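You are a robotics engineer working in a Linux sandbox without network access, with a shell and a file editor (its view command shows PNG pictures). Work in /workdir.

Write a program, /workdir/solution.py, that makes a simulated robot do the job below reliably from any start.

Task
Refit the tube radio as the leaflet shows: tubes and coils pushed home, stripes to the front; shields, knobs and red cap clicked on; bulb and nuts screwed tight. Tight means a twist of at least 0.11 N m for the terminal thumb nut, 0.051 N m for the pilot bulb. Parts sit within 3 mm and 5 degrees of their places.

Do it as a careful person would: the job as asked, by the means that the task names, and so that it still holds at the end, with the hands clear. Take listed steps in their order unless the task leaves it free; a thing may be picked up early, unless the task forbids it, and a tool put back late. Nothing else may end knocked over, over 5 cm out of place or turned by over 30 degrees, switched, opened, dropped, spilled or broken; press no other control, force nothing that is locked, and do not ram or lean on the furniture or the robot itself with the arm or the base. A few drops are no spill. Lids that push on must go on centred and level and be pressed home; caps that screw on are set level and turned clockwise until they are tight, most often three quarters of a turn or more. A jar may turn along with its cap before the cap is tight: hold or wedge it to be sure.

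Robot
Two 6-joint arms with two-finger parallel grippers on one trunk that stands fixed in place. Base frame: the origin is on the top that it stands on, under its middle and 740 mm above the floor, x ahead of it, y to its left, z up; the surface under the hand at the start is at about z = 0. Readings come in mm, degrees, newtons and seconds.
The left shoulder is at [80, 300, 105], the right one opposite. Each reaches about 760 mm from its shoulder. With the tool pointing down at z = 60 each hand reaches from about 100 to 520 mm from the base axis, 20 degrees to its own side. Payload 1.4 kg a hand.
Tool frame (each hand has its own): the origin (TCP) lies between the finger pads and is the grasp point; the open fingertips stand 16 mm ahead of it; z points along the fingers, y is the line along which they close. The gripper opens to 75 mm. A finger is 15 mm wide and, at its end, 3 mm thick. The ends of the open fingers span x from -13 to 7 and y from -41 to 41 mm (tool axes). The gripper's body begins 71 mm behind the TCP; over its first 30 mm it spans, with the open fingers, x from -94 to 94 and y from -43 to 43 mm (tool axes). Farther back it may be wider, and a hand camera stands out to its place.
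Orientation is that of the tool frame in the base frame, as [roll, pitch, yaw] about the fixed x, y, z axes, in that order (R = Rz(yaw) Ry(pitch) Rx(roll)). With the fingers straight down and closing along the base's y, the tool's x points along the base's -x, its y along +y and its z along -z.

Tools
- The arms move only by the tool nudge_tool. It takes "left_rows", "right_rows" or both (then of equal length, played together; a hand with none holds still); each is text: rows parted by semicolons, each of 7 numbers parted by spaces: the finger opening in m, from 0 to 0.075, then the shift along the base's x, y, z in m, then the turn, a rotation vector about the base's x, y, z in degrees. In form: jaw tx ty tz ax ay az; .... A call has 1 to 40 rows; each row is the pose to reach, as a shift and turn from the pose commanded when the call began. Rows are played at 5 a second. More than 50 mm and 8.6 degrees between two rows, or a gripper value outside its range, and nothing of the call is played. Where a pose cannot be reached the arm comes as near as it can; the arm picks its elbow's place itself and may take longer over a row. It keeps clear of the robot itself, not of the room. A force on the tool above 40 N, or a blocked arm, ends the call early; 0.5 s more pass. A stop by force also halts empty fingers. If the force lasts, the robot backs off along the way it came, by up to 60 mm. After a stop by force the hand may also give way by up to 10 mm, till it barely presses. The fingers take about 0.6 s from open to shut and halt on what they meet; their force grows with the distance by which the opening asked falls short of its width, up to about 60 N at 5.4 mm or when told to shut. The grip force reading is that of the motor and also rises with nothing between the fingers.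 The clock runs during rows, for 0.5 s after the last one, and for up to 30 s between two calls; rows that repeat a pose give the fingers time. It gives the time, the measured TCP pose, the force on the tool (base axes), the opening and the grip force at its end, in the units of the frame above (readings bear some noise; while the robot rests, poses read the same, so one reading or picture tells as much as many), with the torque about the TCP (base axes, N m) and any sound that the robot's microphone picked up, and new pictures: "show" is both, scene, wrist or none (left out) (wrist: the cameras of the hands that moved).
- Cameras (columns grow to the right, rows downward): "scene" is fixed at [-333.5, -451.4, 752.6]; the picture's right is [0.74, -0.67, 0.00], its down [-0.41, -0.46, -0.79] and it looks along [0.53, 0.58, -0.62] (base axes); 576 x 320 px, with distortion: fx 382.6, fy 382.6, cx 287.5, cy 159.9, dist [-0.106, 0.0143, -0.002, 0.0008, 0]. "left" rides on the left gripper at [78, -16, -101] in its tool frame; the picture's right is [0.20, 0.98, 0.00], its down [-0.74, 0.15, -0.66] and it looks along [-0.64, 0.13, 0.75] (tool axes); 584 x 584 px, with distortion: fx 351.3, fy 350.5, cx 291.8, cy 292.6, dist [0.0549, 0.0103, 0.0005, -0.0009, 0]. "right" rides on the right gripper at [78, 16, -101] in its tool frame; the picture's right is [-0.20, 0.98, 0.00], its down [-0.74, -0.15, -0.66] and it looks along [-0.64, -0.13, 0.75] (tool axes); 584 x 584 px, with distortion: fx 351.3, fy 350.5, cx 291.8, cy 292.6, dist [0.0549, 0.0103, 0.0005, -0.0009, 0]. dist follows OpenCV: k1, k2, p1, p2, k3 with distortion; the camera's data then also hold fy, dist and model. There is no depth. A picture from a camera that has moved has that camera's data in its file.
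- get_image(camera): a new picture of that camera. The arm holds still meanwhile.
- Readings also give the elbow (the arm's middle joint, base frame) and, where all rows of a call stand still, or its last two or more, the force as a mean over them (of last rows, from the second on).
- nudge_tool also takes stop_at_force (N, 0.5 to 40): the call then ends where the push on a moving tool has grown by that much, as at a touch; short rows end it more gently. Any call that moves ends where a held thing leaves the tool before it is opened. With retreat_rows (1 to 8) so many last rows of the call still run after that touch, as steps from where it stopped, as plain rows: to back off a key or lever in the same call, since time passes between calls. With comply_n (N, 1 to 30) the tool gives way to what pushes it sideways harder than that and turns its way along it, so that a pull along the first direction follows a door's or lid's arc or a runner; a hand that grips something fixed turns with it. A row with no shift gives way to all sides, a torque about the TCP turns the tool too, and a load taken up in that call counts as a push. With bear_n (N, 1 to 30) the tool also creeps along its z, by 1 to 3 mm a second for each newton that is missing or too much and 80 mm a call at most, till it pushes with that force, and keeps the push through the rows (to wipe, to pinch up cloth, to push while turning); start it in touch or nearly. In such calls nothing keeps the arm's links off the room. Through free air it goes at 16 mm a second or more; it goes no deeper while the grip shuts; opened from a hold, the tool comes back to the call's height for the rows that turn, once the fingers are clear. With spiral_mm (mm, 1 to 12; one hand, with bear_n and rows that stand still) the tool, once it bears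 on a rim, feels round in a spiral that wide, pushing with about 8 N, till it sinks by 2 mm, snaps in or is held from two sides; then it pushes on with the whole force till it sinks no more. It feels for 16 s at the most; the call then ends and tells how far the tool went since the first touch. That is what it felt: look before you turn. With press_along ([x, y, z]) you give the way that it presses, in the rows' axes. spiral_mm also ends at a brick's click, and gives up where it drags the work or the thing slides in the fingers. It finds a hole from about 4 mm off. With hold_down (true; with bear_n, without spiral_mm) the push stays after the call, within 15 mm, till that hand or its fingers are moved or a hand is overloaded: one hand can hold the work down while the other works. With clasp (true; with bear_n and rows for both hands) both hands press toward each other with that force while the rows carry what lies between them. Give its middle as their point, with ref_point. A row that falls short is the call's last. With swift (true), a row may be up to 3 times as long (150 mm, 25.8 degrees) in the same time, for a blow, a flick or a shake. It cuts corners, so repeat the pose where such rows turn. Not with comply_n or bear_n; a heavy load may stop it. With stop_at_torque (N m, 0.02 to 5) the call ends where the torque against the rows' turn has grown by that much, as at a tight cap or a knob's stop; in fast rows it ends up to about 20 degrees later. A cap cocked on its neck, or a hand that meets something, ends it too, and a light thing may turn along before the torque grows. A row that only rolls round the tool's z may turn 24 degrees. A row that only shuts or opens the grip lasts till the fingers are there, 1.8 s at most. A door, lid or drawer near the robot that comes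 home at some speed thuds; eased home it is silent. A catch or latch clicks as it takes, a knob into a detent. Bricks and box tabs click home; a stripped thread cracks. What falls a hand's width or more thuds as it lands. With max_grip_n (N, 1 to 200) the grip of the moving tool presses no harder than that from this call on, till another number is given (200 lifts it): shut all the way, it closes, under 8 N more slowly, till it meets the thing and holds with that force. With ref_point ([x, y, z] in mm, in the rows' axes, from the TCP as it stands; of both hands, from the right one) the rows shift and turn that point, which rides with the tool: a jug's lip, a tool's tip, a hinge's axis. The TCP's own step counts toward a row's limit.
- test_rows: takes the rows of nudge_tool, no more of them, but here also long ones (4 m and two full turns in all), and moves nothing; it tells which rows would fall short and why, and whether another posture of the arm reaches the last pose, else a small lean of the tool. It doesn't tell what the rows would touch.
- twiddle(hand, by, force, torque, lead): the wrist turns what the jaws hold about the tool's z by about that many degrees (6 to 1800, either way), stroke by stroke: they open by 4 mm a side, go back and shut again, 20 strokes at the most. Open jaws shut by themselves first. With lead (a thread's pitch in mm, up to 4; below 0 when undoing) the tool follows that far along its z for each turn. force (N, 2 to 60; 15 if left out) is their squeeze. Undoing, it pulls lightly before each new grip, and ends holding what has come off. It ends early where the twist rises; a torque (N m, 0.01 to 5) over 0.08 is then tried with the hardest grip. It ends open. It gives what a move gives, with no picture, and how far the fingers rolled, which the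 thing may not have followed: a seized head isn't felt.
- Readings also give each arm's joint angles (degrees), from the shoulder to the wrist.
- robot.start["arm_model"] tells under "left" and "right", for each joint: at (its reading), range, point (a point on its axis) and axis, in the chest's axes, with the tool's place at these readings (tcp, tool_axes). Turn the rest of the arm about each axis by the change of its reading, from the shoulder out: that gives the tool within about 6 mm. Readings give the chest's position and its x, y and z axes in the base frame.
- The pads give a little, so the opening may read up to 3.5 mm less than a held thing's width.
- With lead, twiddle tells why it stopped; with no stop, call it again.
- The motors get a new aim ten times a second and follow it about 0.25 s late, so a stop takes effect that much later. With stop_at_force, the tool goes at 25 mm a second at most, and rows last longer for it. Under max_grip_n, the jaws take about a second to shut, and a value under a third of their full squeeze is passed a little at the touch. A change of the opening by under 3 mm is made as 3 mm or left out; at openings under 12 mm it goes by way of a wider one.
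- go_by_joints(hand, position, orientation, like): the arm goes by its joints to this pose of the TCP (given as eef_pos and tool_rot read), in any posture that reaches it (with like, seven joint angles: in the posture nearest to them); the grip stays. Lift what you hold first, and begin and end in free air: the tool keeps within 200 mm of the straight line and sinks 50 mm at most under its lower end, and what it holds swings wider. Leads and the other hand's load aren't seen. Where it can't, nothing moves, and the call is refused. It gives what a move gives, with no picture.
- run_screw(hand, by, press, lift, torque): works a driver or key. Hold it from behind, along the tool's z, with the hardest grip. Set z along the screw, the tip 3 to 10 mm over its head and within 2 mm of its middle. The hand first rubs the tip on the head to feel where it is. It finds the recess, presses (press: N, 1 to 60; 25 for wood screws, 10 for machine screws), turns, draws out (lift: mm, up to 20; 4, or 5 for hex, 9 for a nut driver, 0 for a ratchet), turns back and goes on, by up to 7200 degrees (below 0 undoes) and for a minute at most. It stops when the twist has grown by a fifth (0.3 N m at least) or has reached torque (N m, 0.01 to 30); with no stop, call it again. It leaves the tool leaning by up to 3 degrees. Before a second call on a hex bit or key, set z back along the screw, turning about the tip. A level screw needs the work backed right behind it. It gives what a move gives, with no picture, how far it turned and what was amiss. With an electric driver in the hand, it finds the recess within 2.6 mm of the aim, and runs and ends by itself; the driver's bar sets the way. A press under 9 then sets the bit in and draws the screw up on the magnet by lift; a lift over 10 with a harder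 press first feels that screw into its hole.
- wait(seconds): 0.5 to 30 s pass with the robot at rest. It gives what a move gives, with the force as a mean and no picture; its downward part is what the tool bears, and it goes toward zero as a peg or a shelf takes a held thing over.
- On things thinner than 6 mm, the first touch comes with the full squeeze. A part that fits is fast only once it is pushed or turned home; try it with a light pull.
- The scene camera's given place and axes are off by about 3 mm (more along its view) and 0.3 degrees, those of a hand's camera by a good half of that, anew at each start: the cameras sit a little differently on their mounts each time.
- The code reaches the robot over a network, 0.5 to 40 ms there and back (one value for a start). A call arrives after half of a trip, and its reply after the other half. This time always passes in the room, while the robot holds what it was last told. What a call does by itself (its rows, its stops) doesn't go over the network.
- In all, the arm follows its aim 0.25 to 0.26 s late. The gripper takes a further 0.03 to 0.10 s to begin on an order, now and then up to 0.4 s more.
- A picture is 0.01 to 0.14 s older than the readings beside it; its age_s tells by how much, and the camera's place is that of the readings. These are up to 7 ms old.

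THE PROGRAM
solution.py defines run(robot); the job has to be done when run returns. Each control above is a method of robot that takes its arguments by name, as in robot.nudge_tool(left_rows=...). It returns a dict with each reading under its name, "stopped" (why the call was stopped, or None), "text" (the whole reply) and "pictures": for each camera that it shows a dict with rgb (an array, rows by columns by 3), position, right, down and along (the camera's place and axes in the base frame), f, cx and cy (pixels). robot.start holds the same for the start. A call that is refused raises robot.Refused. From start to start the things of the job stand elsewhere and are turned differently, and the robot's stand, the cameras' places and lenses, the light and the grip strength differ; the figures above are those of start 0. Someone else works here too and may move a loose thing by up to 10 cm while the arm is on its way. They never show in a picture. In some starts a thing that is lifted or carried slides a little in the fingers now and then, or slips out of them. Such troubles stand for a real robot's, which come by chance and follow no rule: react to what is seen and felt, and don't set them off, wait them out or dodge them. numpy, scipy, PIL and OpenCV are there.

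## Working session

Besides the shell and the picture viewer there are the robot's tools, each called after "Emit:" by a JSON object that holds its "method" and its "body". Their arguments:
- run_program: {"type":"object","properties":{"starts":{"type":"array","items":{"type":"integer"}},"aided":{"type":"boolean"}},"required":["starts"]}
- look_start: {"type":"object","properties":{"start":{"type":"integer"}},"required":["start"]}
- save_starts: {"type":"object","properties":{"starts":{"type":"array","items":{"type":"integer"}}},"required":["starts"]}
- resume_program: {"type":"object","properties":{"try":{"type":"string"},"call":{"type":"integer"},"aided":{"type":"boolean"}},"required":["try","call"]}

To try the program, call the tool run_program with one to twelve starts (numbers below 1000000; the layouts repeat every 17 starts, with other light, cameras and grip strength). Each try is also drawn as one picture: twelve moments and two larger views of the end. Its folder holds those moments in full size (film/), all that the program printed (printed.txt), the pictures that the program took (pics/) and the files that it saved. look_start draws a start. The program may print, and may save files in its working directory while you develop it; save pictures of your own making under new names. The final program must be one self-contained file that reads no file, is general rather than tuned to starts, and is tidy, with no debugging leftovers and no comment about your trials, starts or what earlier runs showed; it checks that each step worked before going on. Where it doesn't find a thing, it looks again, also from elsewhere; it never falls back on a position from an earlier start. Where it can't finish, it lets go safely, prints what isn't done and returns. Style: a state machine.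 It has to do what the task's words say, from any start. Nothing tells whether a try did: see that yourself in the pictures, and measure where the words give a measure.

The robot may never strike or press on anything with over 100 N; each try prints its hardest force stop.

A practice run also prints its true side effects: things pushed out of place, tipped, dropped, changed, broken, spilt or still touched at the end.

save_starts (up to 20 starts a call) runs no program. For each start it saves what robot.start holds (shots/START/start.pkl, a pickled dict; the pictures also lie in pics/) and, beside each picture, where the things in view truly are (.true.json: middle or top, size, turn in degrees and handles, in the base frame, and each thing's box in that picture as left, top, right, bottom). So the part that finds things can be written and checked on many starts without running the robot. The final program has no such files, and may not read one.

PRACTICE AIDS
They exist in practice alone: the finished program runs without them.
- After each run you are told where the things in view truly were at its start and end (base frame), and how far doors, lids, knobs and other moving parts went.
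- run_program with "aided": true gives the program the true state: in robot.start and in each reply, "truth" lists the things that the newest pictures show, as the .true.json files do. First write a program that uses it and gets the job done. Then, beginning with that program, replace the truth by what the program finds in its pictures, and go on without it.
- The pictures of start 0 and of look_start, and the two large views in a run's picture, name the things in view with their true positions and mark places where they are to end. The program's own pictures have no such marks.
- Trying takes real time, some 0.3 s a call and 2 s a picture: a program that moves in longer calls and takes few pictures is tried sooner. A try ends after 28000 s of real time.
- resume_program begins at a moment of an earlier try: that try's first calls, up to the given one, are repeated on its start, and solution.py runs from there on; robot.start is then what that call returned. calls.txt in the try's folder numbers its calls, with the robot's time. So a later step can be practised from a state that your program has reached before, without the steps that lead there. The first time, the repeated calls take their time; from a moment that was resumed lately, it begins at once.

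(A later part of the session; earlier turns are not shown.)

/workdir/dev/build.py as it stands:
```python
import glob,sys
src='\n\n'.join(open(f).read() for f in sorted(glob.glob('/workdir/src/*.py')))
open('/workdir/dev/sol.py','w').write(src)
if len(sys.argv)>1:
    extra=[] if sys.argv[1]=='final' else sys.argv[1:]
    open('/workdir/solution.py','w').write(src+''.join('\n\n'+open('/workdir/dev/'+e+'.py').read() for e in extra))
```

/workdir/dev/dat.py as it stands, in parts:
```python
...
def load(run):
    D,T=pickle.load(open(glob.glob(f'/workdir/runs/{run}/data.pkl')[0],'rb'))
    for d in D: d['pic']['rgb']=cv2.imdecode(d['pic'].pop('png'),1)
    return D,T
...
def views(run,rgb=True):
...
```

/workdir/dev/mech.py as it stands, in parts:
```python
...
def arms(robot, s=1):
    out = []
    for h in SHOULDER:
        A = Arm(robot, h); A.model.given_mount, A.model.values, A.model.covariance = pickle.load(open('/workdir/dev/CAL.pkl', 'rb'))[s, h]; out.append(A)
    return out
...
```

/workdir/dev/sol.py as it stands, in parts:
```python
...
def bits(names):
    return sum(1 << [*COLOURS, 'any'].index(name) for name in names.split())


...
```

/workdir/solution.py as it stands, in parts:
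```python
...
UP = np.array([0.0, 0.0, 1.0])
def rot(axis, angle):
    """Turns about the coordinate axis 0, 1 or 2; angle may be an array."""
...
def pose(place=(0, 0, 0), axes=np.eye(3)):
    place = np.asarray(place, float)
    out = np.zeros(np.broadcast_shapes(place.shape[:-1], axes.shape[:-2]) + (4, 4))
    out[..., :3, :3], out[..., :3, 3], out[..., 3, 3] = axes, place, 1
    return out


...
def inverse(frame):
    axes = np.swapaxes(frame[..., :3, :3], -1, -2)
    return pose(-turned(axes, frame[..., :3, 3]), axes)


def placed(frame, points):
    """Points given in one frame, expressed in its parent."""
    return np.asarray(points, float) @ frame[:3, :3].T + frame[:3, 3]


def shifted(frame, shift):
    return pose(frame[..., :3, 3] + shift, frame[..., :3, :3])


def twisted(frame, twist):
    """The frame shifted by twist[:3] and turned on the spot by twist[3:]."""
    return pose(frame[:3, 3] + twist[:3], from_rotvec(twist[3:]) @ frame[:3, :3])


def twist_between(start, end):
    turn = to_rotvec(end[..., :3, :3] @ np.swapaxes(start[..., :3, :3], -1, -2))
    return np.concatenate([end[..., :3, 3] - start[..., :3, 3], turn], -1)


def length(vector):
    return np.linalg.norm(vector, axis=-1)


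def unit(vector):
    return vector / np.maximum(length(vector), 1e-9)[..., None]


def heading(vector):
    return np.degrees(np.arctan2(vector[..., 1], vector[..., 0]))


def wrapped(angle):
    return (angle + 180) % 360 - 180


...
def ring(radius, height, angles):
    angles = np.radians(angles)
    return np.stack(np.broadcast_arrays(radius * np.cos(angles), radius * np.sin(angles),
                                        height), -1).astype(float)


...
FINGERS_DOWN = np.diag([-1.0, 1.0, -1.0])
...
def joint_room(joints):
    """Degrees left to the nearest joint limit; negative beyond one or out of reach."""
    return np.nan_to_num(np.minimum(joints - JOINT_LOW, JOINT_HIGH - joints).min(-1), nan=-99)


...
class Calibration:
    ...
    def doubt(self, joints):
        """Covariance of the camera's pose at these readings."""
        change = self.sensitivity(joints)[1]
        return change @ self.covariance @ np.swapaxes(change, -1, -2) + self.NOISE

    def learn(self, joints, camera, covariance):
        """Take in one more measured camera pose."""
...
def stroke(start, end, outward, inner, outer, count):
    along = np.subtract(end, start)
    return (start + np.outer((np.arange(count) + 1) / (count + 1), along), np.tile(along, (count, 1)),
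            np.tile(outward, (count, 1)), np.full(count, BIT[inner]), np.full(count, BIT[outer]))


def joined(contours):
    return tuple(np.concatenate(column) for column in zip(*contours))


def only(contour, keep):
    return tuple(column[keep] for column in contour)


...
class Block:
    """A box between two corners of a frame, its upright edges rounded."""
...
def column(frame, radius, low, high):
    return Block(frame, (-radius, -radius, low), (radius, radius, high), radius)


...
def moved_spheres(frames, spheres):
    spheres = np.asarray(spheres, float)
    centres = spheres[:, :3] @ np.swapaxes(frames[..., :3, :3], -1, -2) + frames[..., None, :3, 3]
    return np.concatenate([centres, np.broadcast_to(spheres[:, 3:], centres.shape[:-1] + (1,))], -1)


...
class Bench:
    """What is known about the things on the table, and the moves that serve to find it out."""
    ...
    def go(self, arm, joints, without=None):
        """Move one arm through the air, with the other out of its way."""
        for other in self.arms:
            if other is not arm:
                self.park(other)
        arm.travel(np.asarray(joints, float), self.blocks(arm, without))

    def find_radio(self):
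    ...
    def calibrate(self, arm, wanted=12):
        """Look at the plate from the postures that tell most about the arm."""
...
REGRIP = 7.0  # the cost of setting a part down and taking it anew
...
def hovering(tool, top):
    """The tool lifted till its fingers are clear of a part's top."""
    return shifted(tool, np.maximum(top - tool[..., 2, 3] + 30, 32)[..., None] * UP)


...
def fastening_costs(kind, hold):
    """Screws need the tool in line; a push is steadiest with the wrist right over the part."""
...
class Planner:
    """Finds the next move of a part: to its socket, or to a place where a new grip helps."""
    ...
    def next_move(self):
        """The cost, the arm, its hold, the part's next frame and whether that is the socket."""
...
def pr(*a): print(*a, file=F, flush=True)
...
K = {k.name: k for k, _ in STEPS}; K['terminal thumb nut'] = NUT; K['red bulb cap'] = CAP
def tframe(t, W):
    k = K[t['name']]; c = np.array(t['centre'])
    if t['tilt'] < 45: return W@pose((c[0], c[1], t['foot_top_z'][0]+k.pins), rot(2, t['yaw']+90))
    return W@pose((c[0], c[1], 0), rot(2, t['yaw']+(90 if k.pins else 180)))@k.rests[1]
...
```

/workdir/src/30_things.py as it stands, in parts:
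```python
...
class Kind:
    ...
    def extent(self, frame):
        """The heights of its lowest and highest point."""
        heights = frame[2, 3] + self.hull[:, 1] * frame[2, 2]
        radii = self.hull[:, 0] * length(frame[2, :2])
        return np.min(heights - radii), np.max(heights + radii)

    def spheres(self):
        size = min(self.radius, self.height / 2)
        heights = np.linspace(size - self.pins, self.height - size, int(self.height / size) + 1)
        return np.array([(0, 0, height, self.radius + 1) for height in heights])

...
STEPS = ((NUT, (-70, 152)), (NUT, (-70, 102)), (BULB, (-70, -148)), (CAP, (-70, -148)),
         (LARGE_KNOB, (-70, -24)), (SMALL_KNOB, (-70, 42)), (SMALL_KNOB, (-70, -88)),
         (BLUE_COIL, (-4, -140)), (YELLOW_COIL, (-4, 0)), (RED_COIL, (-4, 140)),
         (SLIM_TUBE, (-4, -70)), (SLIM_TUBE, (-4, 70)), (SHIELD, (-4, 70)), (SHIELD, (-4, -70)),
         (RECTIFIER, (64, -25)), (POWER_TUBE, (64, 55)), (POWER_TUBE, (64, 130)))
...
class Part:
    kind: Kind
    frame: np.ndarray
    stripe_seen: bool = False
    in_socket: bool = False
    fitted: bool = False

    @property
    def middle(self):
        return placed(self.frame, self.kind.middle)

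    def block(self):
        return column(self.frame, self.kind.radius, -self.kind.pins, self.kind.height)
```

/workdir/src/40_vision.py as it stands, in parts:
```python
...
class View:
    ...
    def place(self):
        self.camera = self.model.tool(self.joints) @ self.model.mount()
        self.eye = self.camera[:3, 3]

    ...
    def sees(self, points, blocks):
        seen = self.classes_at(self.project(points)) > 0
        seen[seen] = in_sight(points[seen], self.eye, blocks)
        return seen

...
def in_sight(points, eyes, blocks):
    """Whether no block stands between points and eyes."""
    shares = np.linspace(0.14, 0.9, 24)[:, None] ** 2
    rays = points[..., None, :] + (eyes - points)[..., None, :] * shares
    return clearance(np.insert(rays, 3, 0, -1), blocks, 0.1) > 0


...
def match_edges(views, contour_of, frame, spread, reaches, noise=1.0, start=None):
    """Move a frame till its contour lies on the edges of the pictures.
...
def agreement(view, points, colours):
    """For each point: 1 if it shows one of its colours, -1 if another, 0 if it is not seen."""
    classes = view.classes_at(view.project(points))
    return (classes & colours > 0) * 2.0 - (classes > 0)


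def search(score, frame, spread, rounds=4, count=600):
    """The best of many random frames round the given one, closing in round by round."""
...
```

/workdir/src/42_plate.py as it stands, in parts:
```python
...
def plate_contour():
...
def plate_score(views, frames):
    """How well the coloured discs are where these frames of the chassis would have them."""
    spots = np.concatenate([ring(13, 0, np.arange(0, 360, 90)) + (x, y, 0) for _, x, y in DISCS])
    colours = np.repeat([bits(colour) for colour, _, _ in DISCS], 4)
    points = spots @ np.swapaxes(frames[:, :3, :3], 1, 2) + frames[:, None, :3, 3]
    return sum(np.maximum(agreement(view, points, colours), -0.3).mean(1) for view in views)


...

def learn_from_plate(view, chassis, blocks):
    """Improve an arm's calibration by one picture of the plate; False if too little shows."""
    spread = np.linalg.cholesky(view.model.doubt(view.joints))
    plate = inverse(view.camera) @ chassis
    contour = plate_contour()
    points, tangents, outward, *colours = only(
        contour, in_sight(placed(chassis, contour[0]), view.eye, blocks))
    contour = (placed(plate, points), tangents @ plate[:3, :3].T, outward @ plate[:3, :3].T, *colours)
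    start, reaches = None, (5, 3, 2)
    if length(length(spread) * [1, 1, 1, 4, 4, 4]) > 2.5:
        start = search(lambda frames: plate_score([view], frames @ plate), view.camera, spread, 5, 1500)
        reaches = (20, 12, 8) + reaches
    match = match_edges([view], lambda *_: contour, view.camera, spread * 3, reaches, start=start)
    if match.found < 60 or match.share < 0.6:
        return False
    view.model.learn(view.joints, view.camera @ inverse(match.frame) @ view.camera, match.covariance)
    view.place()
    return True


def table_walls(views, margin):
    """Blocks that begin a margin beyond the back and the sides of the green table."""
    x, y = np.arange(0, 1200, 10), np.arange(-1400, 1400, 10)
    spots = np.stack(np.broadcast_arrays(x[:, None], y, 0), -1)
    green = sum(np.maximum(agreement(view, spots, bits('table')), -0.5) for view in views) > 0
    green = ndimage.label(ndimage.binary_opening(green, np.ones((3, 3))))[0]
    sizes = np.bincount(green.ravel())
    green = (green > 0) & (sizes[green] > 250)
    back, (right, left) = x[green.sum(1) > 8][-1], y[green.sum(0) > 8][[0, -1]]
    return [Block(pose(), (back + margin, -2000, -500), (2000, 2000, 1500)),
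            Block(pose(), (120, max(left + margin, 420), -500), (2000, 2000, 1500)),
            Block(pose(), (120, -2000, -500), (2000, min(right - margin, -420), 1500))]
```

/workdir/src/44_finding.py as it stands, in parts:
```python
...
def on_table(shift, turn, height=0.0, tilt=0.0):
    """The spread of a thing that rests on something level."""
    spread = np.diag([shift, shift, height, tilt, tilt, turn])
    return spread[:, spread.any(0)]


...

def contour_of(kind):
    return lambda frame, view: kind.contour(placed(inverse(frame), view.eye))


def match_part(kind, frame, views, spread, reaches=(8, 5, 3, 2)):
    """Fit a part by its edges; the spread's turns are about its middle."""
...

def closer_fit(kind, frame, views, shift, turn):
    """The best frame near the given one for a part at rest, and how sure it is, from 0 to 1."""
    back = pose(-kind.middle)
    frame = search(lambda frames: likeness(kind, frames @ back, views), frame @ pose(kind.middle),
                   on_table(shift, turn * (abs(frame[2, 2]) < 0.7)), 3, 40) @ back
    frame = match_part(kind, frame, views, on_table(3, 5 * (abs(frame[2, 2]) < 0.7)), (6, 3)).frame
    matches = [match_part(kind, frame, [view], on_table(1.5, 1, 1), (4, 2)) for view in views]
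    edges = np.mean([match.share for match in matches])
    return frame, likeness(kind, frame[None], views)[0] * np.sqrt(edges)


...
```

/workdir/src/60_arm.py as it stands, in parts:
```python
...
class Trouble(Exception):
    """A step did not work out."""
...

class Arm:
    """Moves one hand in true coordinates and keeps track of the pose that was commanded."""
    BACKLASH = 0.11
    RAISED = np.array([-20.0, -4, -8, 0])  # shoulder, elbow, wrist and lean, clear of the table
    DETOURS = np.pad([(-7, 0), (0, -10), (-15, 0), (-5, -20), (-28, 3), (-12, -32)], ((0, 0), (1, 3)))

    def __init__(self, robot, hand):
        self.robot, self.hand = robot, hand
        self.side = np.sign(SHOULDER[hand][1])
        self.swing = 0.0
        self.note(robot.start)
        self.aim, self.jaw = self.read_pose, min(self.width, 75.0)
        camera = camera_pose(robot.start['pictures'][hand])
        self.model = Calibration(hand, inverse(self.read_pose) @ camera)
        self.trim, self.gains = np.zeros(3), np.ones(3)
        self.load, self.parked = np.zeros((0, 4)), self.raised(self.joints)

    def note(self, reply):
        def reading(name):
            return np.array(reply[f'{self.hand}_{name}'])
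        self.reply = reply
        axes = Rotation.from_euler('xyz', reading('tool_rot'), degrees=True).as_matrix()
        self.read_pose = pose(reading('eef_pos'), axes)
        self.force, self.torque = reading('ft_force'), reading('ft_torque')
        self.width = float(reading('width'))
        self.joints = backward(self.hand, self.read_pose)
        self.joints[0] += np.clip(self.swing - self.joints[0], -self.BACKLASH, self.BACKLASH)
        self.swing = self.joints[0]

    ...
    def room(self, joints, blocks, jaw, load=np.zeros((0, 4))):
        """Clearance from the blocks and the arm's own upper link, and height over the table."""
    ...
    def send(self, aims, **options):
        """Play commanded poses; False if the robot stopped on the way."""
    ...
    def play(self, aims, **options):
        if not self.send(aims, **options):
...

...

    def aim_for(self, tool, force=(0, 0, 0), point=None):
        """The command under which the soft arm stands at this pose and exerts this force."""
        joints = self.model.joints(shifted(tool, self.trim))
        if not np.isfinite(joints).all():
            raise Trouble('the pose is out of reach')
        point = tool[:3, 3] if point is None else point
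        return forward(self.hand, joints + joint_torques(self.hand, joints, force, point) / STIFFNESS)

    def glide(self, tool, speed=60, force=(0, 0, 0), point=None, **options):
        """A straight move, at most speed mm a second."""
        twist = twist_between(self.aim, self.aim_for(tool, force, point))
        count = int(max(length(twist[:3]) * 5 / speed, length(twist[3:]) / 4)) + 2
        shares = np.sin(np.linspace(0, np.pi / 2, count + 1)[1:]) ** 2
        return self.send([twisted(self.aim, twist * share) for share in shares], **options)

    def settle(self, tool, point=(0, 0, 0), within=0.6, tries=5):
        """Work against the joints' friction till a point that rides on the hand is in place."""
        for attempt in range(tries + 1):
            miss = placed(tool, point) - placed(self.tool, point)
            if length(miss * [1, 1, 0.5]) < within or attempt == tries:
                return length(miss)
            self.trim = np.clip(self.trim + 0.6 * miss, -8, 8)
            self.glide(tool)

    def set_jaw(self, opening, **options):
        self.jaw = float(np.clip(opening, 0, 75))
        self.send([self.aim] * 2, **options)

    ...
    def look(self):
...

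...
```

```bash
cd /workdir && python3 - <<'E'
import re
def sub(f,a,b,c=1):
    s=open(f).read(); assert a in s,(f,a); open(f,'w').write(s.replace(a,b,c))
def between(f,a,z,b):
    s=open(f).read(); i=s.index(a); j=s.index(z,i) if z else len(s); open(f,'w').write(s[:i]+b+s[j:])
open('dev/ed.py','w').write('''import glob
def _f(f): return glob.glob(f'/workdir/src/{f}*')[0] if str(f).isdigit() else '/workdir/'+f
def sub(f,a,b,c=1):
    f=_f(f);s=open(f).read(); assert a in s,(f,a); open(f,'w').write(s.replace(a,b,c))
def between(f,a,z,b):
    f=_f(f);s=open(f).read(); i=s.index(a); j=s.index(z,i) if z else len(s); open(f,'w').write(s[:i]+b+s[j:])
''')
f='src/60_arm.py'
between(f,'    def settle(','    def set_jaw(','''    def settle(self, tool, point=(0, 0, 0), within=0.7, tries=5):
        """Come down on a pose the same way till the lag of a point on the hand is trimmed out."""
        run_up = ring(3, 9, self.joints[0] + 90)
        for _ in range(tries):
            above = self.aim_for(shifted(tool, run_up))
            self.play(line(self.aim, above, 90) + line(above, self.aim_for(tool), 40))
            miss = placed(tool, point) - placed(self.tool, point)
            if length(miss * [1, 1, 0.5]) < within:
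                break
            self.trim = np.clip(self.trim + 0.9 * miss, (-10, -10, -5), (10, 10, 16))
        return miss

''')
between(f,'        twist = twist_between(self.aim, self.aim_for(','    def settle(','''        self.play(line(self.aim, self.aim_for(tool, force, point), speed))

''')
sub(f,'point=None, **options):\n        """A straight move, at most speed mm a second."""','point=None):')
sub(f,'class Arm:','''def line(start, end, speed):
    """The rows of a straight move at about so many mm a second."""
    twist = twist_between(start, end)
    count = int(max(length(twist[:3]) * 5 / speed, length(twist[3:]) / 4)) + 2
    return [twisted(start, twist * np.sin(angle) ** 2) for angle in np.linspace(0, np.pi / 2, count + 1)[1:]]


class Arm:''')
sub(f,"        self.swing = 0.0\n","        self.swing, self.heard = 0.0, ''\n")
sub(f,"        self.reply = reply\n","        self.reply = reply\n        self.heard += reply.get('heard') or ''\n")
f='src/44_finding.py'
between(f,'def contour_of(','def closer_fit(','''def match_part(kind, frame, views, spread, reaches=(8, 5, 3, 2), blocks=()):
    """Fit a part by its edges; the spread's turns are about its middle."""
    def contour(centred, view):
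        points, *rest = kind.contour(placed(inverse(centred), view.eye) + kind.middle)
        points = points - kind.middle
        return only((points, *rest), in_sight(placed(centred, points), view.eye, blocks))
    match = match_edges(views, contour, frame @ pose(kind.middle), spread, reaches)
    match.frame = match.frame @ pose(-kind.middle)
    return match


def find_stripe(kind, frame, views, blocks):
    """The frame turned so that the stripe is where it shows, or else where no picture could
    show it; and whether it shows."""
    colours, top = kind.stripe
    radius, angles = kind.corners[1, 0], np.arange(360.0)
    points = placed(frame, ring(radius, np.linspace(3, top - 2, 7)[:, None], angles + 180))
    normals = ring(1, 0, angles + 180) @ frame[:3, :3].T
    votes, seen = np.zeros((2, 360))
    for view in views:
        facing = np.maximum(np.sum(normals * unit(view.eye - points), -1) - 0.2, 0)
        weight = facing * view.sees(points, blocks) * 150 / length(view.eye - points)
        votes += np.mean(weight * (agreement(view, points, bits(colours)) > 0), 0)
        seen += weight.mean(0)
    width = int(np.degrees(4 / radius))
    narrow, wide = (ndimage.uniform_filter1d(votes / (seen + 0.02), size * width | 1, mode='wrap') for size in (1, 3))
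    if np.max(narrow - wide) < 0.25:
        return frame @ pose(axes=rot(2, np.argmin(ndimage.gaussian_filter1d(seen, 40, mode='wrap')))), False
    frame = frame @ pose(axes=rot(2, np.argmax(narrow - wide)))
    sides = joined([stroke((-radius, y, 1), (-radius, y, top - 1), (0, y, 0), colours, 'any', 10) for y in (-2, 2)])
    return match_edges(views[-1:], lambda *_: sides, frame, np.r_[0, 0, 0, 4 * frame[:3, 2]][:, None], (3, 2)).frame, True


''')
f='src/42_plate.py'
between(f,'def learn_from_plate','def table_walls','''def match_plate(view, chassis, blocks):
    """Where the camera must be, to judge by the plate's print."""
    spread = np.linalg.cholesky(view.model.doubt(view.joints))
    plate = inverse(view.camera) @ chassis
    contour = plate_contour()
    points, tangents, outward, *colours = only(
        contour, in_sight(placed(chassis, contour[0]), view.eye, blocks))
    contour = (placed(plate, points), tangents @ plate[:3, :3].T, outward @ plate[:3, :3].T, *colours)
    start, reaches = None, (5, 3, 2)
    if length(length(spread) * [1, 1, 1, 4, 4, 4]) > 2.5:
        start = search(lambda frames: plate_score([view], frames @ plate), view.camera, spread, 5, 1500)
        reaches = (20, 12, 8) + reaches
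    match = match_edges([view], lambda *_: contour, view.camera, spread * 3, reaches, start=start)
    match.frame = view.camera @ inverse(match.frame) @ view.camera
    return match


def learn_from_plate(view, chassis, blocks):
    """Improve an arm's calibration by one picture of the plate, if enough of it shows."""
    match = match_plate(view, chassis, blocks)
    if match.found > 60 and match.share > 0.6:
        view.model.learn(view.joints, match.frame, match.covariance)
        view.place()


''')
sub('src/40_vision.py','''    shares = np.linspace(0.14, 0.9, 24)[:, None] ** 2
''','''    shares = np.linspace(0.14, 0.9, 24 if blocks else 1)[:, None] ** 2
''')
sub('src/30_things.py',"    fitted: bool = False\n","    fitted: bool = False\n    views: list = field(default_factory=list)  # pictures of it where it now is\n")
E
cat > src/80_handling.py <<'E'
# ---------------------------------------------------------------------------------- handling

class Grip:
    """One part in one hand, from the approach to the release."""

    def __init__(self, bench, part, arm, hold):
        self.bench, self.part, self.kind, self.arm = bench, part, part.kind, arm
        self.hold, self.target = hold, part.frame

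    @property
    def frame(self):
        """Where the held part is."""
        return self.arm.tool @ inverse(self.hold)

    @property
    def height(self):
        return self.frame[2, 3] - self.target[2, 3]

    def over(self, height):
        """The tool's pose with the part this high over its target."""
        return shifted(self.target, height * UP) @ self.hold

    def hover(self, rise=0.0):
        return hovering(self.over(0), self.kind.extent(self.target)[1] + rise)

    def approach(self):
        """Hover over the part; False if it is not where it was taken to be."""
        arm, planned = self.arm, self.part.frame
        arm.jaw = self.kind.opening
        self.bench.go(arm, arm.model.joints(self.hover()))
        if not self.bench.refit(self.part, arm.look()):
            raise Missing(self.part)
        change = twist_between(planned, self.part.frame)
        self.target = self.part.frame
        return length(change[:3]) < 6 and length(change[3:]) < 8

    def take(self):
        arm, kind = self.arm, self.kind
        arm.trim = np.maximum(self.hover()[2, 3] - arm.tool[2, 3], 0) * UP
        arm.settle(self.hover(-10), tries=1)
        miss = arm.settle(self.over(0))
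        if length(miss) > 3:
            raise Trouble(f'the fingers do not get round the {kind.name}')
        view = arm.look()
        self.target = match_part(kind, self.target, [view], on_table(1.5, 2 * (self.target[2, 2] < 0.7), 0.5),
                                 (6, 3, 2), self.bench.blocks(None, self.part)).frame
        self.close()

    def close(self, squeeze=200):
        """Shut the fingers, which draws the part to their middle and squares it."""
        arm = self.arm
        held = inverse(arm.tool) @ self.target
        arm.set_jaw(0, max_grip_n=squeeze)
        if not 0.9 * self.kind.radius < arm.width < 2 * self.kind.radius + 3:
            raise Trouble(f'the fingers missed the {self.kind.name}')
        pinch = pose(self.hold[2, 3] * UP)
        held = held @ pinch
        square = np.degrees(np.cross(held[:3, 2], unit(held[:3, 2] * (1, 0, 1))))
        self.hold = pinch @ inverse(twisted(held, np.r_[0, -held[1, 3], 0, square]))

    def lift(self):
        self.arm.load = moved_spheres(inverse(self.hold), self.kind.spheres())
        self.part.views = []
        self.arm.glide(self.over(15), 30)
        self.arm.glide(self.hover())
        self.measure(self.arm.look())

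    def measure(self, view):
        """Find how the part sits in the fingers."""
        kind, tool = self.kind, self.arm.tool
        blocks = self.bench.blocks(None, self.part)

        def spread(slide, swing):
            turns = tool[:3, :3] * (0.6, swing, 0.6)
            lever = placed(self.frame, kind.middle) - tool[:3, 3]
            return np.block([[tool[:3, :3] * (slide, 0.5, slide), np.radians(np.cross(turns.T, lever).T)],
                             [np.zeros((3, 3)), turns]])

        match = match_part(kind, self.frame, [view], spread(0.6, 1.5), (6, 4, 2), blocks)
        frame = match.frame
        if kind.stripe:
            turned_frame, shows = find_stripe(kind, frame, [view], blocks)
            frame = turned_frame if shows else frame
            self.part.stripe_seen |= shows
        self.hold = inverse(frame) @ tool
        self.arm.load = moved_spheres(inverse(self.hold), kind.spheres())
        return match

    def carry(self, target, rise=0.0):
        self.target = target
        self.bench.go(self.arm, self.arm.model.joints(self.hover(rise)), self.part)

    def sight(self, home):
        """Measure the part and the plate in one picture."""
        view = self.arm.look()
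        self.measure(view)
        self.part.frame = self.frame
        plate = match_plate(view, self.bench.chassis, self.bench.blocks())
        self.target = view.camera @ inverse(plate.frame) @ home if plate.share > 0.5 else home

    def line_up(self, height, within=0.35):
        return self.arm.settle(self.over(height), placed(inverse(self.hold), -self.kind.pins * UP), within)

    def set_down(self):
        self.measure(self.arm.look())
        self.line_up(5, 0.8)
        self.arm.glide(self.over(-3), 15)

    def feel(self, height, reach):
        """Stir the part's foot on its socket in a widening spiral."""
        offsets = ring(np.linspace(0, reach, 9 * reach + 10), 0, 40 * np.arange(9 * reach + 10))
        foot = placed(self.frame, -self.kind.pins * UP)
        self.arm.play([self.arm.aim_for(shifted(self.over(height), offset), 0.15 * offset, foot)
                       for offset in offsets])

    def push(self, force):
        self.arm.glide(self.over(self.height), 20, -force * UP, self.frame[:3, 3])

    def ease(self):
        """Take the load off, so that the arm reads true."""
        for force in (3, 1):
            self.push(force)

    def insert(self, home):
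        kind, arm = self.kind, self.arm
        gap = kind.entry - kind.seat
        self.sight(home)
        if kind.clear > kind.entry:
            self.line_up(kind.clear - kind.seat + 5, 1)
        for reach in (0, 1, 2, 0, 2, 3, 4, 5):
            arm.glide(self.over(gap + 12))
            self.sight(home)
            self.line_up(gap + 3)
            arm.glide(self.over(gap - 4), 20)
            if reach:
                self.feel(gap - 4, reach)
            for force in (5, 8, 11, 14):
                self.push(force)
                if self.height < gap - 4 - 0.3 * force:
                    self.part.in_socket = True
                    return
        raise Trouble(f'the {kind.name} does not go into its place')

    def press(self):
        self.arm.heard = ''
        for force in (8, 12, 16, 20, 24, 28, 32):
            self.push(force)
            if self.arm.heard:
                break
        self.ease()

    def turning_range(self):
        """The least and the greatest turn of the hand about the part from where it is."""
        turns = np.arange(-240, 241, 8)
        tools = self.target @ pose(axes=rot(2, turns)) @ self.hold
        joints = self.arm.model.joints(tools)
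        free = joint_room(joints) > 3
        blocks = self.bench.blocks(self.arm, self.part)
        free[free] = self.arm.room(joints[free], blocks, self.kind.opening)[0] > 3
        blocked = np.r_[turns[~free], -248, 248]
        return blocked[blocked < 0].max() + 8, blocked[blocked > 0].min() - 8

    def screw(self):
        kind, arm = self.kind, self.arm
        height, depth = kind.grips[0]
        self.hold = pose((height + depth) * UP, rot(2, heading(-self.hold[:3, 0])) @ FINGERS_DOWN)
        least, most = self.turning_range()
        turn, total, level = 0, 0, self.height

        def stroke_to(end, step, force):
            turns = np.linspace(turn, end, int(abs(end - turn) / step) + 2)[1:]
            frames = shifted(self.target, level * UP) @ pose(axes=rot(2, turns)) @ self.hold
            return [arm.aim_for(tool, -force * UP) for tool in frames]

        for _ in range(30):
            arm.set_jaw(kind.opening)
            arm.play(stroke_to(most, 18, 0), swift=True)
            turn = most
            arm.settle(shifted(self.target, level * UP) @ pose(axes=rot(2, turn)) @ self.hold, within=0.9, tries=3)
            seen = match_part(kind, shifted(self.target, level * UP), [arm.look()], on_table(0.3, 0, 2), (8, 4, 2))
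            level = seen.frame[2, 3] - self.target[2, 3]
            arm.set_jaw(0, max_grip_n=30)
            free = arm.send(stroke_to(least, 8, 3), stop_at_torque=1.4 * kind.twist)
            turn = wrapped(heading((self.frame @ inverse(self.target))[:3, 0]) - (least + most) / 2) + (least + most) / 2
            total += most - turn
            pr('  stroke', least, most, round(turn), round(total), f'level {level:.1f} {seen.share:.2f}', arm.torque.tolist(), arm.reply['stopped'], arm.heard)
            if not free and level < 1.5 and most - turn < 40:
                return
        raise Trouble(f'the {kind.name} does not get tight')

    def release(self):
        arm = self.arm
        arm.glide(arm.tool)
        arm.set_jaw(self.kind.opening)
        arm.load = arm.load[:0]
        self.part.frame = self.target
        arm.glide(hovering(arm.tool, self.kind.extent(self.target)[1]))
E
cat > dev/hook2.py <<'E'
class Missing(Trouble): pass
def f1(x): return np.array2string(np.asarray(x), precision=1, suppress_small=True, separator=' ').replace('  ', ' ').replace('[ ', '[')
def after(cls, name):
    def deco(g):
        f = getattr(cls, name)
        def w(s, *a, **k):
            pre = s.hold.copy() if hasattr(s, 'hold') else None; r = f(s, *a, **k); g(s, r, pre, *a, **k); return r
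        setattr(cls, name, w)
    return deco
def truth_of(g, v):
    t = [t for t in v.truth if K.get(t['name']) is g.kind]
    if not t: return ''
    t = min(t, key=lambda t: length(placed(WW[0], t['centre'])-placed(g.frame, g.kind.middle)))
    return f"true-est {f1(placed(WW[0], t['centre'])-placed(g.frame, g.kind.middle))} yaw {t['yaw']} tilt {t['tilt']}"
HELD = open('held.pkl', 'wb')
@after(Grip, 'measure')
def _(g, m, pre, v):
    pr('  meas', v.number, f1(twist_between(inverse(pre), inverse(g.hold))), f'{m.share:.2f}/{m.found:.0f}', truth_of(g, v)); pickle.dump((v.number, g.kind.name, g.frame), HELD); HELD.flush()
@after(Grip, 'line_up')
def _(g, r, pre, *a): pr('  line', f1(r), 'trim', f1(g.arm.trim), round(g.arm.reply['clock']))
@after(Grip, 'sight')
def _(g, r, pre, home): pr('  plate', f1(twist_between(home, g.target)))
@after(Grip, 'push')
def _(g, r, pre, f): pr('   push', f, f1(twist_between(g.target, g.frame)[:5]), f1(g.arm.force), g.arm.heard)
@after(Grip, 'feel')
def _(g, r, pre, h, reach): pr('   feel', reach, f1(twist_between(g.target, g.frame)[:3]))
@after(Grip, 'close')
def _(g, r, pre, *a): pr('  close', f1(twist_between(inverse(pre), inverse(g.hold))), g.arm.width, 'trim', f1(g.arm.trim))
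E
cat > dev/ex13.py <<'E'
WW = [None]
def refit(b, part, v):
    k = part.kind; F0 = part.frame; F, s = closer_fit(k, F0, [v], 3, 5); part.views.append(v)
    if k.stripe: F, part.stripe_seen = find_stripe(k, F, part.views, b.blocks(None, part))
    if part.in_socket: F = F0
    pr('  refit', v.number, f1(twist_between(F0, F)), round(s, 2), part.stripe_seen); part.frame = F
    return True
Bench.refit = refit
def start_bench(robot):
    n = int(os.getcwd().split('start')[1]); b = Bench(robot); b.find_radio()
    for a in b.arms[::-1]: b.calibrate(a)
    C = b.chassis; T = pickle.load(open('/workdir/dev/LAY.pkl', 'rb'))[n % 17]; b.unexplored = []
    c = [t['centre'] for t in T if t['name'] == 'radio chassis'][0]; W = WW[0] = C@inverse(pose((c[0]+2, c[1], 50)))
    pickle.dump((b.chassis, {a.hand: (a.model.values, a.model.covariance) for a in b.arms}, list(TR.values())), open('cal.pkl', 'wb'))
    b.fixtures += [column(C@pose((305, -560, -50)), 70, 0, 170), column(C@pose((290, 600, -50)), 70, 0, 190)]
    for t in T:
        if 'holder' in t['name']: h = np.array(t['size'])/2; b.fixtures.append(Block(W@pose(t['centre'], rot(2, t['yaw'])), -h, h))
    b.parts = [Part(K[t['name']], tframe(t, W)) for t in T if t['name'] in K]
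    return b, n
def run(robot):
    b, n = start_bench(robot)
    todo = {18: (1, 2, 3, 15, 16), 19: (2, 3, 4, 8, 10, 13, 14), 22: (5, 7, 11, 12, 14, 15), 25: (9, 8, 7, 11, 12, 14, 15)}[n]
    for i in todo:
        k, xy = STEPS[i]; home = b.chassis@pose((*xy, k.seat)); TAG[0] = k.name; g = None
        try:
            p = min([p for p in b.parts if p.kind is k and not p.fitted], key=lambda p: length(p.middle-home[:3, 3]))
            for _ in range(7):
                cost, arm, hold, Fr, sock = Planner(b, p, home).next_move()
                pr(k.name, round(arm.reply['clock']), f'{cost:.1f}', arm.hand, 'pitch', round(np.degrees(np.arctan2(-hold[2, 0], -hold[2, 2]))), f1(p.middle), '->', f1(Fr[:3, 3]), sock)
                if not np.isfinite(cost): break
                g = Grip(b, p, arm, hold)
                if not g.approach(): continue
                g.take()
                if not p.in_socket:
                    g.lift(); g.carry(Fr, sock*max(0, k.clear-35))
                    if not sock: g.set_down(); g.release(); continue
                    g.insert(Fr)
                    if not k.pins and fastening_costs(k, hold) > REGRIP: g.ease(); g.target = shifted(g.target, g.height*UP); g.release(); continue
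                else: g.target = shifted(g.target, (home[2, 3]-g.target[2, 3])*UP)
                if k.twist: g.ease(); g.screw()
                else: g.press(); g.sight(Fr)
                g.release(); p.fitted = True; v = arm.look(); pr('  END', [(f1(placed(WW[0], t['centre'])-placed(home, k.middle)), t['yaw'], t['tilt']) for t in v.truth if K.get(t['name']) is k]); break
        except (Trouble, robot.Refused, ValueError) as e:
            pr('TROUBLE', repr(e)); p.fitted = True
            if g:
                try: g.arm.glide(shifted(g.arm.tool, 10*UP)); g.release()
                except Trouble: pass
E
python3 dev/build.py hook aid hook2 ex13 && python3 -c "import ast;ast.parse(open('solution.py').read())"
```

```text
(no output)
```

Emit:
{"method": "run_program", "body": {"starts": [18,19,22,25], "aided": true}}

```text
start 18: the program ran to its end; ended at 732 s after 371 calls; force stops 0; side effects: none; picture: runs/017_start18/film.png
truly, at the start (base frame, mm): terminal thumb nut middle [542.0, 453.0, 7.0], turned 67.0 degrees; terminal thumb nut middle [83.0, 487.0, 7.0], turned -76.0 degrees; pilot bulb middle [235.0, -122.0, 8.0], turned 73.0 degrees; red bulb cap middle [344.0, -388.0, 14.0], turned 7.0 degrees; small knob middle [131.0, -220.0, 10.0], turned 20.0 degrees; large knob middle [422.0, 15.0, 10.0], turned -144.0 degrees; small knob middle [282.0, -182.0, 10.0], turned 164.0 degrees; red coil middle [359.0, -177.0, 41.0], turned -91.0 degrees; yellow coil middle [480.0, -286.0, 17.0], turned -89.0 degrees; blue coil middle [360.0, -117.0, 41.0], turned -91.0 degrees; slim tube middle [279.0, 474.0, 50.0], turned -97.0 degrees; slim tube middle [270.0, 405.0, 50.0], turned -97.0 degrees; tube shield middle [99.0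, -10.0, 20.0], turned 110.0 degrees; tube shield middle [104.0, 129.0, 20.0], turned -37.0 degrees; power tube middle [352.0, 501.0, 62.0], turned -97.0 degrees; power tube middle [336.0, 362.0, 62.0], turned -97.0 degrees
truly, at the end (base frame, mm): terminal thumb nut middle [542.0, 453.0, 7.0], turned 67.0 degrees; terminal thumb nut middle [207.0, 212.0, 63.0], turned -130.0 degrees; red bulb cap middle [207.0, -38.0, 70.0], turned -59.0 degrees; small knob middle [131.0, -220.0, 10.0], turned 20.0 degrees; large knob middle [422.0, 15.0, 10.0], turned -144.0 degrees; small knob middle [282.0, -182.0, 10.0], turned 164.0 degrees; red coil middle [359.0, -177.0, 41.0], turned -91.0 degrees; yellow coil middle [480.0, -286.0, 17.0], turned -89.0 degrees; blue coil middle [360.0, -117.0, 41.0], turned -91.0 degrees; slim tube middle [279.0, 474.0, 50.0], turned -97.0 degrees; tube shield middle [99.0, -10.0, 20.0], turned 110.0 degrees; tube shield middle [104.0, 129.0, 20.0], turned -37.0 degrees; power tube middle [342.0, 240.0, 92.0], turned -90.0 degrees; power tube middle [342.0, 165.0, 92.0], turned -90.0 degrees; rectifier tube middle [344.0, 431.0, 63.0], turned -97.0 degrees; radio chassis middle [275.0, 110.0, 53.0], turned -90.0 degrees

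start 19: the program ran to its end; ended at 805 s after 457 calls; force stops 0; side effects: radio slim on the floor; picture: runs/017_start19/film.png
truly, at the start (base frame, mm): terminal thumb nut middle [477.0, 236.0, 7.0], turned 56.0 degrees; terminal thumb nut middle [389.0, 397.0, 7.0], turned 157.0 degrees; pilot bulb middle [238.0, -128.0, 8.0], turned 66.0 degrees; small knob middle [486.0, -13.0, 10.0], turned -76.0 degrees; large knob middle [165.0, 292.0, 10.0], turned 95.0 degrees; small knob middle [450.0, -372.0, 10.0], turned -17.0 degrees; red coil middle [415.0, -150.0, 41.0], turned -90.0 degrees; yellow coil middle [492.0, -253.0, 17.0], turned -90.0 degrees; blue coil middle [415.0, -90.0, 41.0], turned -90.0 degrees; slim tube middle [242.0, 449.0, 50.0], turned -79.0 degrees; tube shield middle [303.0, -204.0, 20.0], turned -55.0 degrees; tube shield middle [331.0, -97.0, 20.0], turned 133.0 degrees; power tube middle [317.0, 428.0, 62.0], turned -79.0 degrees; rectifier tube middle [304.0, 496.0, 63.0], turned -79.0 degrees; coil holder middle [415.0, -175.0, 10.0], turned -90.0 degrees; radio chassis middle [325.0, 160.0, 53.0], turned -90.0 degrees
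truly, at the end (base frame, mm): terminal thumb nut middle [477.0, 236.0, 7.0], turned 56.0 degrees; terminal thumb nut middle [389.0, 397.0, 7.0], turned 157.0 degrees; red bulb cap middle [257.0, 12.0, 72.0], turned -97.0 degrees; small knob middle [486.0, -13.0, 10.0], turned -76.0 degrees; large knob middle [165.0, 292.0, 10.0], turned 95.0 degrees; blue coil middle [415.0, -90.0, 41.0], turned -90.0 degrees; slim tube middle [228.0, 517.0, 50.0], turned -79.0 degrees; slim tube middle [-120.0, 853.0, -726.0], turned -106.0 degrees; tube shield middle [303.0, -204.0, 20.0], turned -55.0 degrees; tube shield middle [323.0, 90.0, 91.0], turned -166.0 degrees; power tube middle [290.0, 565.0, 62.0], turned -79.0 degrees; power tube middle [317.0, 428.0, 62.0], turned -79.0 degrees; rectifier tube middle [347.0, 531.0, 31.0], turned -44.0 degrees; tube holder middle [269.0, 490.0, 10.0], turned -79.0 degrees; pen middle [616.0, 745.0, 75.0], turned 29.0 degrees; pencil middle [613.0, 776.0, 89.0], turned -29.0 degrees

start 22: the program ran to its end; ended at 494 s after 304 calls; force stops 0; side effects: none; picture: runs/017_start22/film.png
truly, at the start (base frame, mm): terminal thumb nut middle [469.0, 424.0, 7.0], turned -109.0 degrees; terminal thumb nut middle [460.0, 318.0, 7.0], turned 124.0 degrees; red bulb cap middle [155.0, -35.0, 14.0], turned -33.0 degrees; small knob middle [420.0, -255.0, 10.0], turned -84.0 degrees; large knob middle [114.0, -108.0, 10.0], turned 9.0 degrees; small knob middle [254.0, -236.0, 10.0], turned -92.0 degrees; red coil middle [436.0, -40.0, 41.0], turned -75.0 degrees; yellow coil middle [451.0, -98.0, 41.0], turned -75.0 degrees; slim tube middle [299.0, 601.0, 50.0], turned -58.0 degrees; slim tube middle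 [336.0, 541.0, 50.0], turned -58.0 degrees; tube shield middle [485.0, 185.0, 20.0], turned -85.0 degrees; tube shield middle [284.0, -130.0, 20.0], turned 83.0 degrees; power tube middle [341.0, 667.0, 62.0], turned -58.0 degrees; power tube middle [414.0, 548.0, 62.0], turned -58.0 degrees; rectifier tube middle [377.0, 608.0, 63.0], turned -58.0 degrees; radio chassis middle [325.0, 260.0, 53.0], turned -90.0 degrees
truly, at the end (base frame, mm): terminal thumb nut middle [469.0, 424.0, 7.0], turned -109.0 degrees; terminal thumb nut middle [460.0, 318.0, 7.0], turned 124.0 degrees; red bulb cap middle [155.0, -35.0, 14.0], turned -33.0 degrees; small knob middle [420.0, -255.0, 10.0], turned -84.0 degrees; large knob middle [114.0, -108.0, 10.0], turned 9.0 degrees; small knob middle [254.0, -236.0, 10.0], turned -92.0 degrees; yellow coil middle [451.0, -98.0, 41.0], turned -75.0 degrees; slim tube middle [299.0, 601.0, 50.0], turned -58.0 degrees; slim tube middle [323.0, 330.0, 80.0], turned -90.0 degrees; tube shield middle [323.0, 330.0, 91.0], turned -169.0 degrees; tube shield middle [284.0, -130.0, 20.0], turned 83.0 degrees; power tube middle [341.0, 667.0, 62.0], turned -58.0 degrees; power tube middle [391.0, 315.0, 93.0], turned -90.0 degrees; rectifier tube middle [392.0, 235.0, 93.0], turned -90.0 degrees; radio chassis middle [325.0, 260.0, 53.0], turned -90.0 degrees; leaflet middle [619.0, 280.0, 133.0], turned -90.0 degrees

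start 25: the program ran to its end; ended at 485 s after 291 calls; force stops 0; side effects: none; picture: runs/017_start25/film.png
truly, at the start (base frame, mm): terminal thumb nut middle [515.0, 435.0, 7.0], turned -120.0 degrees; pilot bulb middle [228.0, -333.0, 8.0], turned 147.0 degrees; red bulb cap middle [229.0, -175.0, 14.0], turned -43.0 degrees; small knob middle [426.0, -227.0, 10.0], turned 178.0 degrees; large knob middle [293.0, -412.0, 10.0], turned -77.0 degrees; small knob middle [498.0, -224.0, 10.0], turned 19.0 degrees; red coil middle [324.0, -160.0, 41.0], turned -74.0 degrees; yellow coil middle [340.0, -217.0, 41.0], turned -74.0 degrees; blue coil middle [307.0, -102.0, 41.0], turned -74.0 degrees; slim tube middle [310.0, 513.0, 50.0], turned -95.0 degrees; slim tube middle [304.0, 443.0, 50.0], turned -95.0 degrees; tube shield middle [121.0, -133.0, 20.0], turned 17.0 degrees; tube shield middle [475.0, -102.0, 20.0], turned 86.0 degrees; power tube middle [383.0, 541.0, 62.0], turned -95.0 degrees; power tube middle [370.0, 402.0, 62.0], turned -95.0 degrees; rectifier tube middle [377.0, 471.0, 63.0], turned -95.0 degrees
truly, at the end (base frame, mm): terminal thumb nut middle [478.0, 248.0, 7.0], turned 165.0 degrees; terminal thumb nut middle [515.0, 435.0, 7.0], turned -120.0 degrees; pilot bulb middle [228.0, -333.0, 8.0], turned 147.0 degrees; small knob middle [426.0, -227.0, 10.0], turned 178.0 degrees; large knob middle [293.0, -412.0, 10.0], turned -77.0 degrees; small knob middle [498.0, -224.0, 10.0], turned 19.0 degrees; red coil middle [323.0, -178.0, 41.0], turned -75.0 degrees; yellow coil middle [323.0, 160.0, 71.0], turned -89.0 degrees; slim tube middle [310.0, 513.0, 50.0], turned -95.0 degrees; slim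 tube middle [323.0, 230.0, 80.0], turned -90.0 degrees; tube shield middle [121.0, -133.0, 20.0], turned 17.0 degrees; tube shield middle [247.0, -90.0, 41.0], turned 159.0 degrees; power tube middle [383.0, 541.0, 62.0], turned -95.0 degrees; power tube middle [391.0, 216.0, 92.0], turned -90.0 degrees; rectifier tube middle [392.0, 135.0, 93.0], turned -90.0 degrees; radio chassis middle [325.0, 160.0, 53.0], turned -90.0 degrees
```

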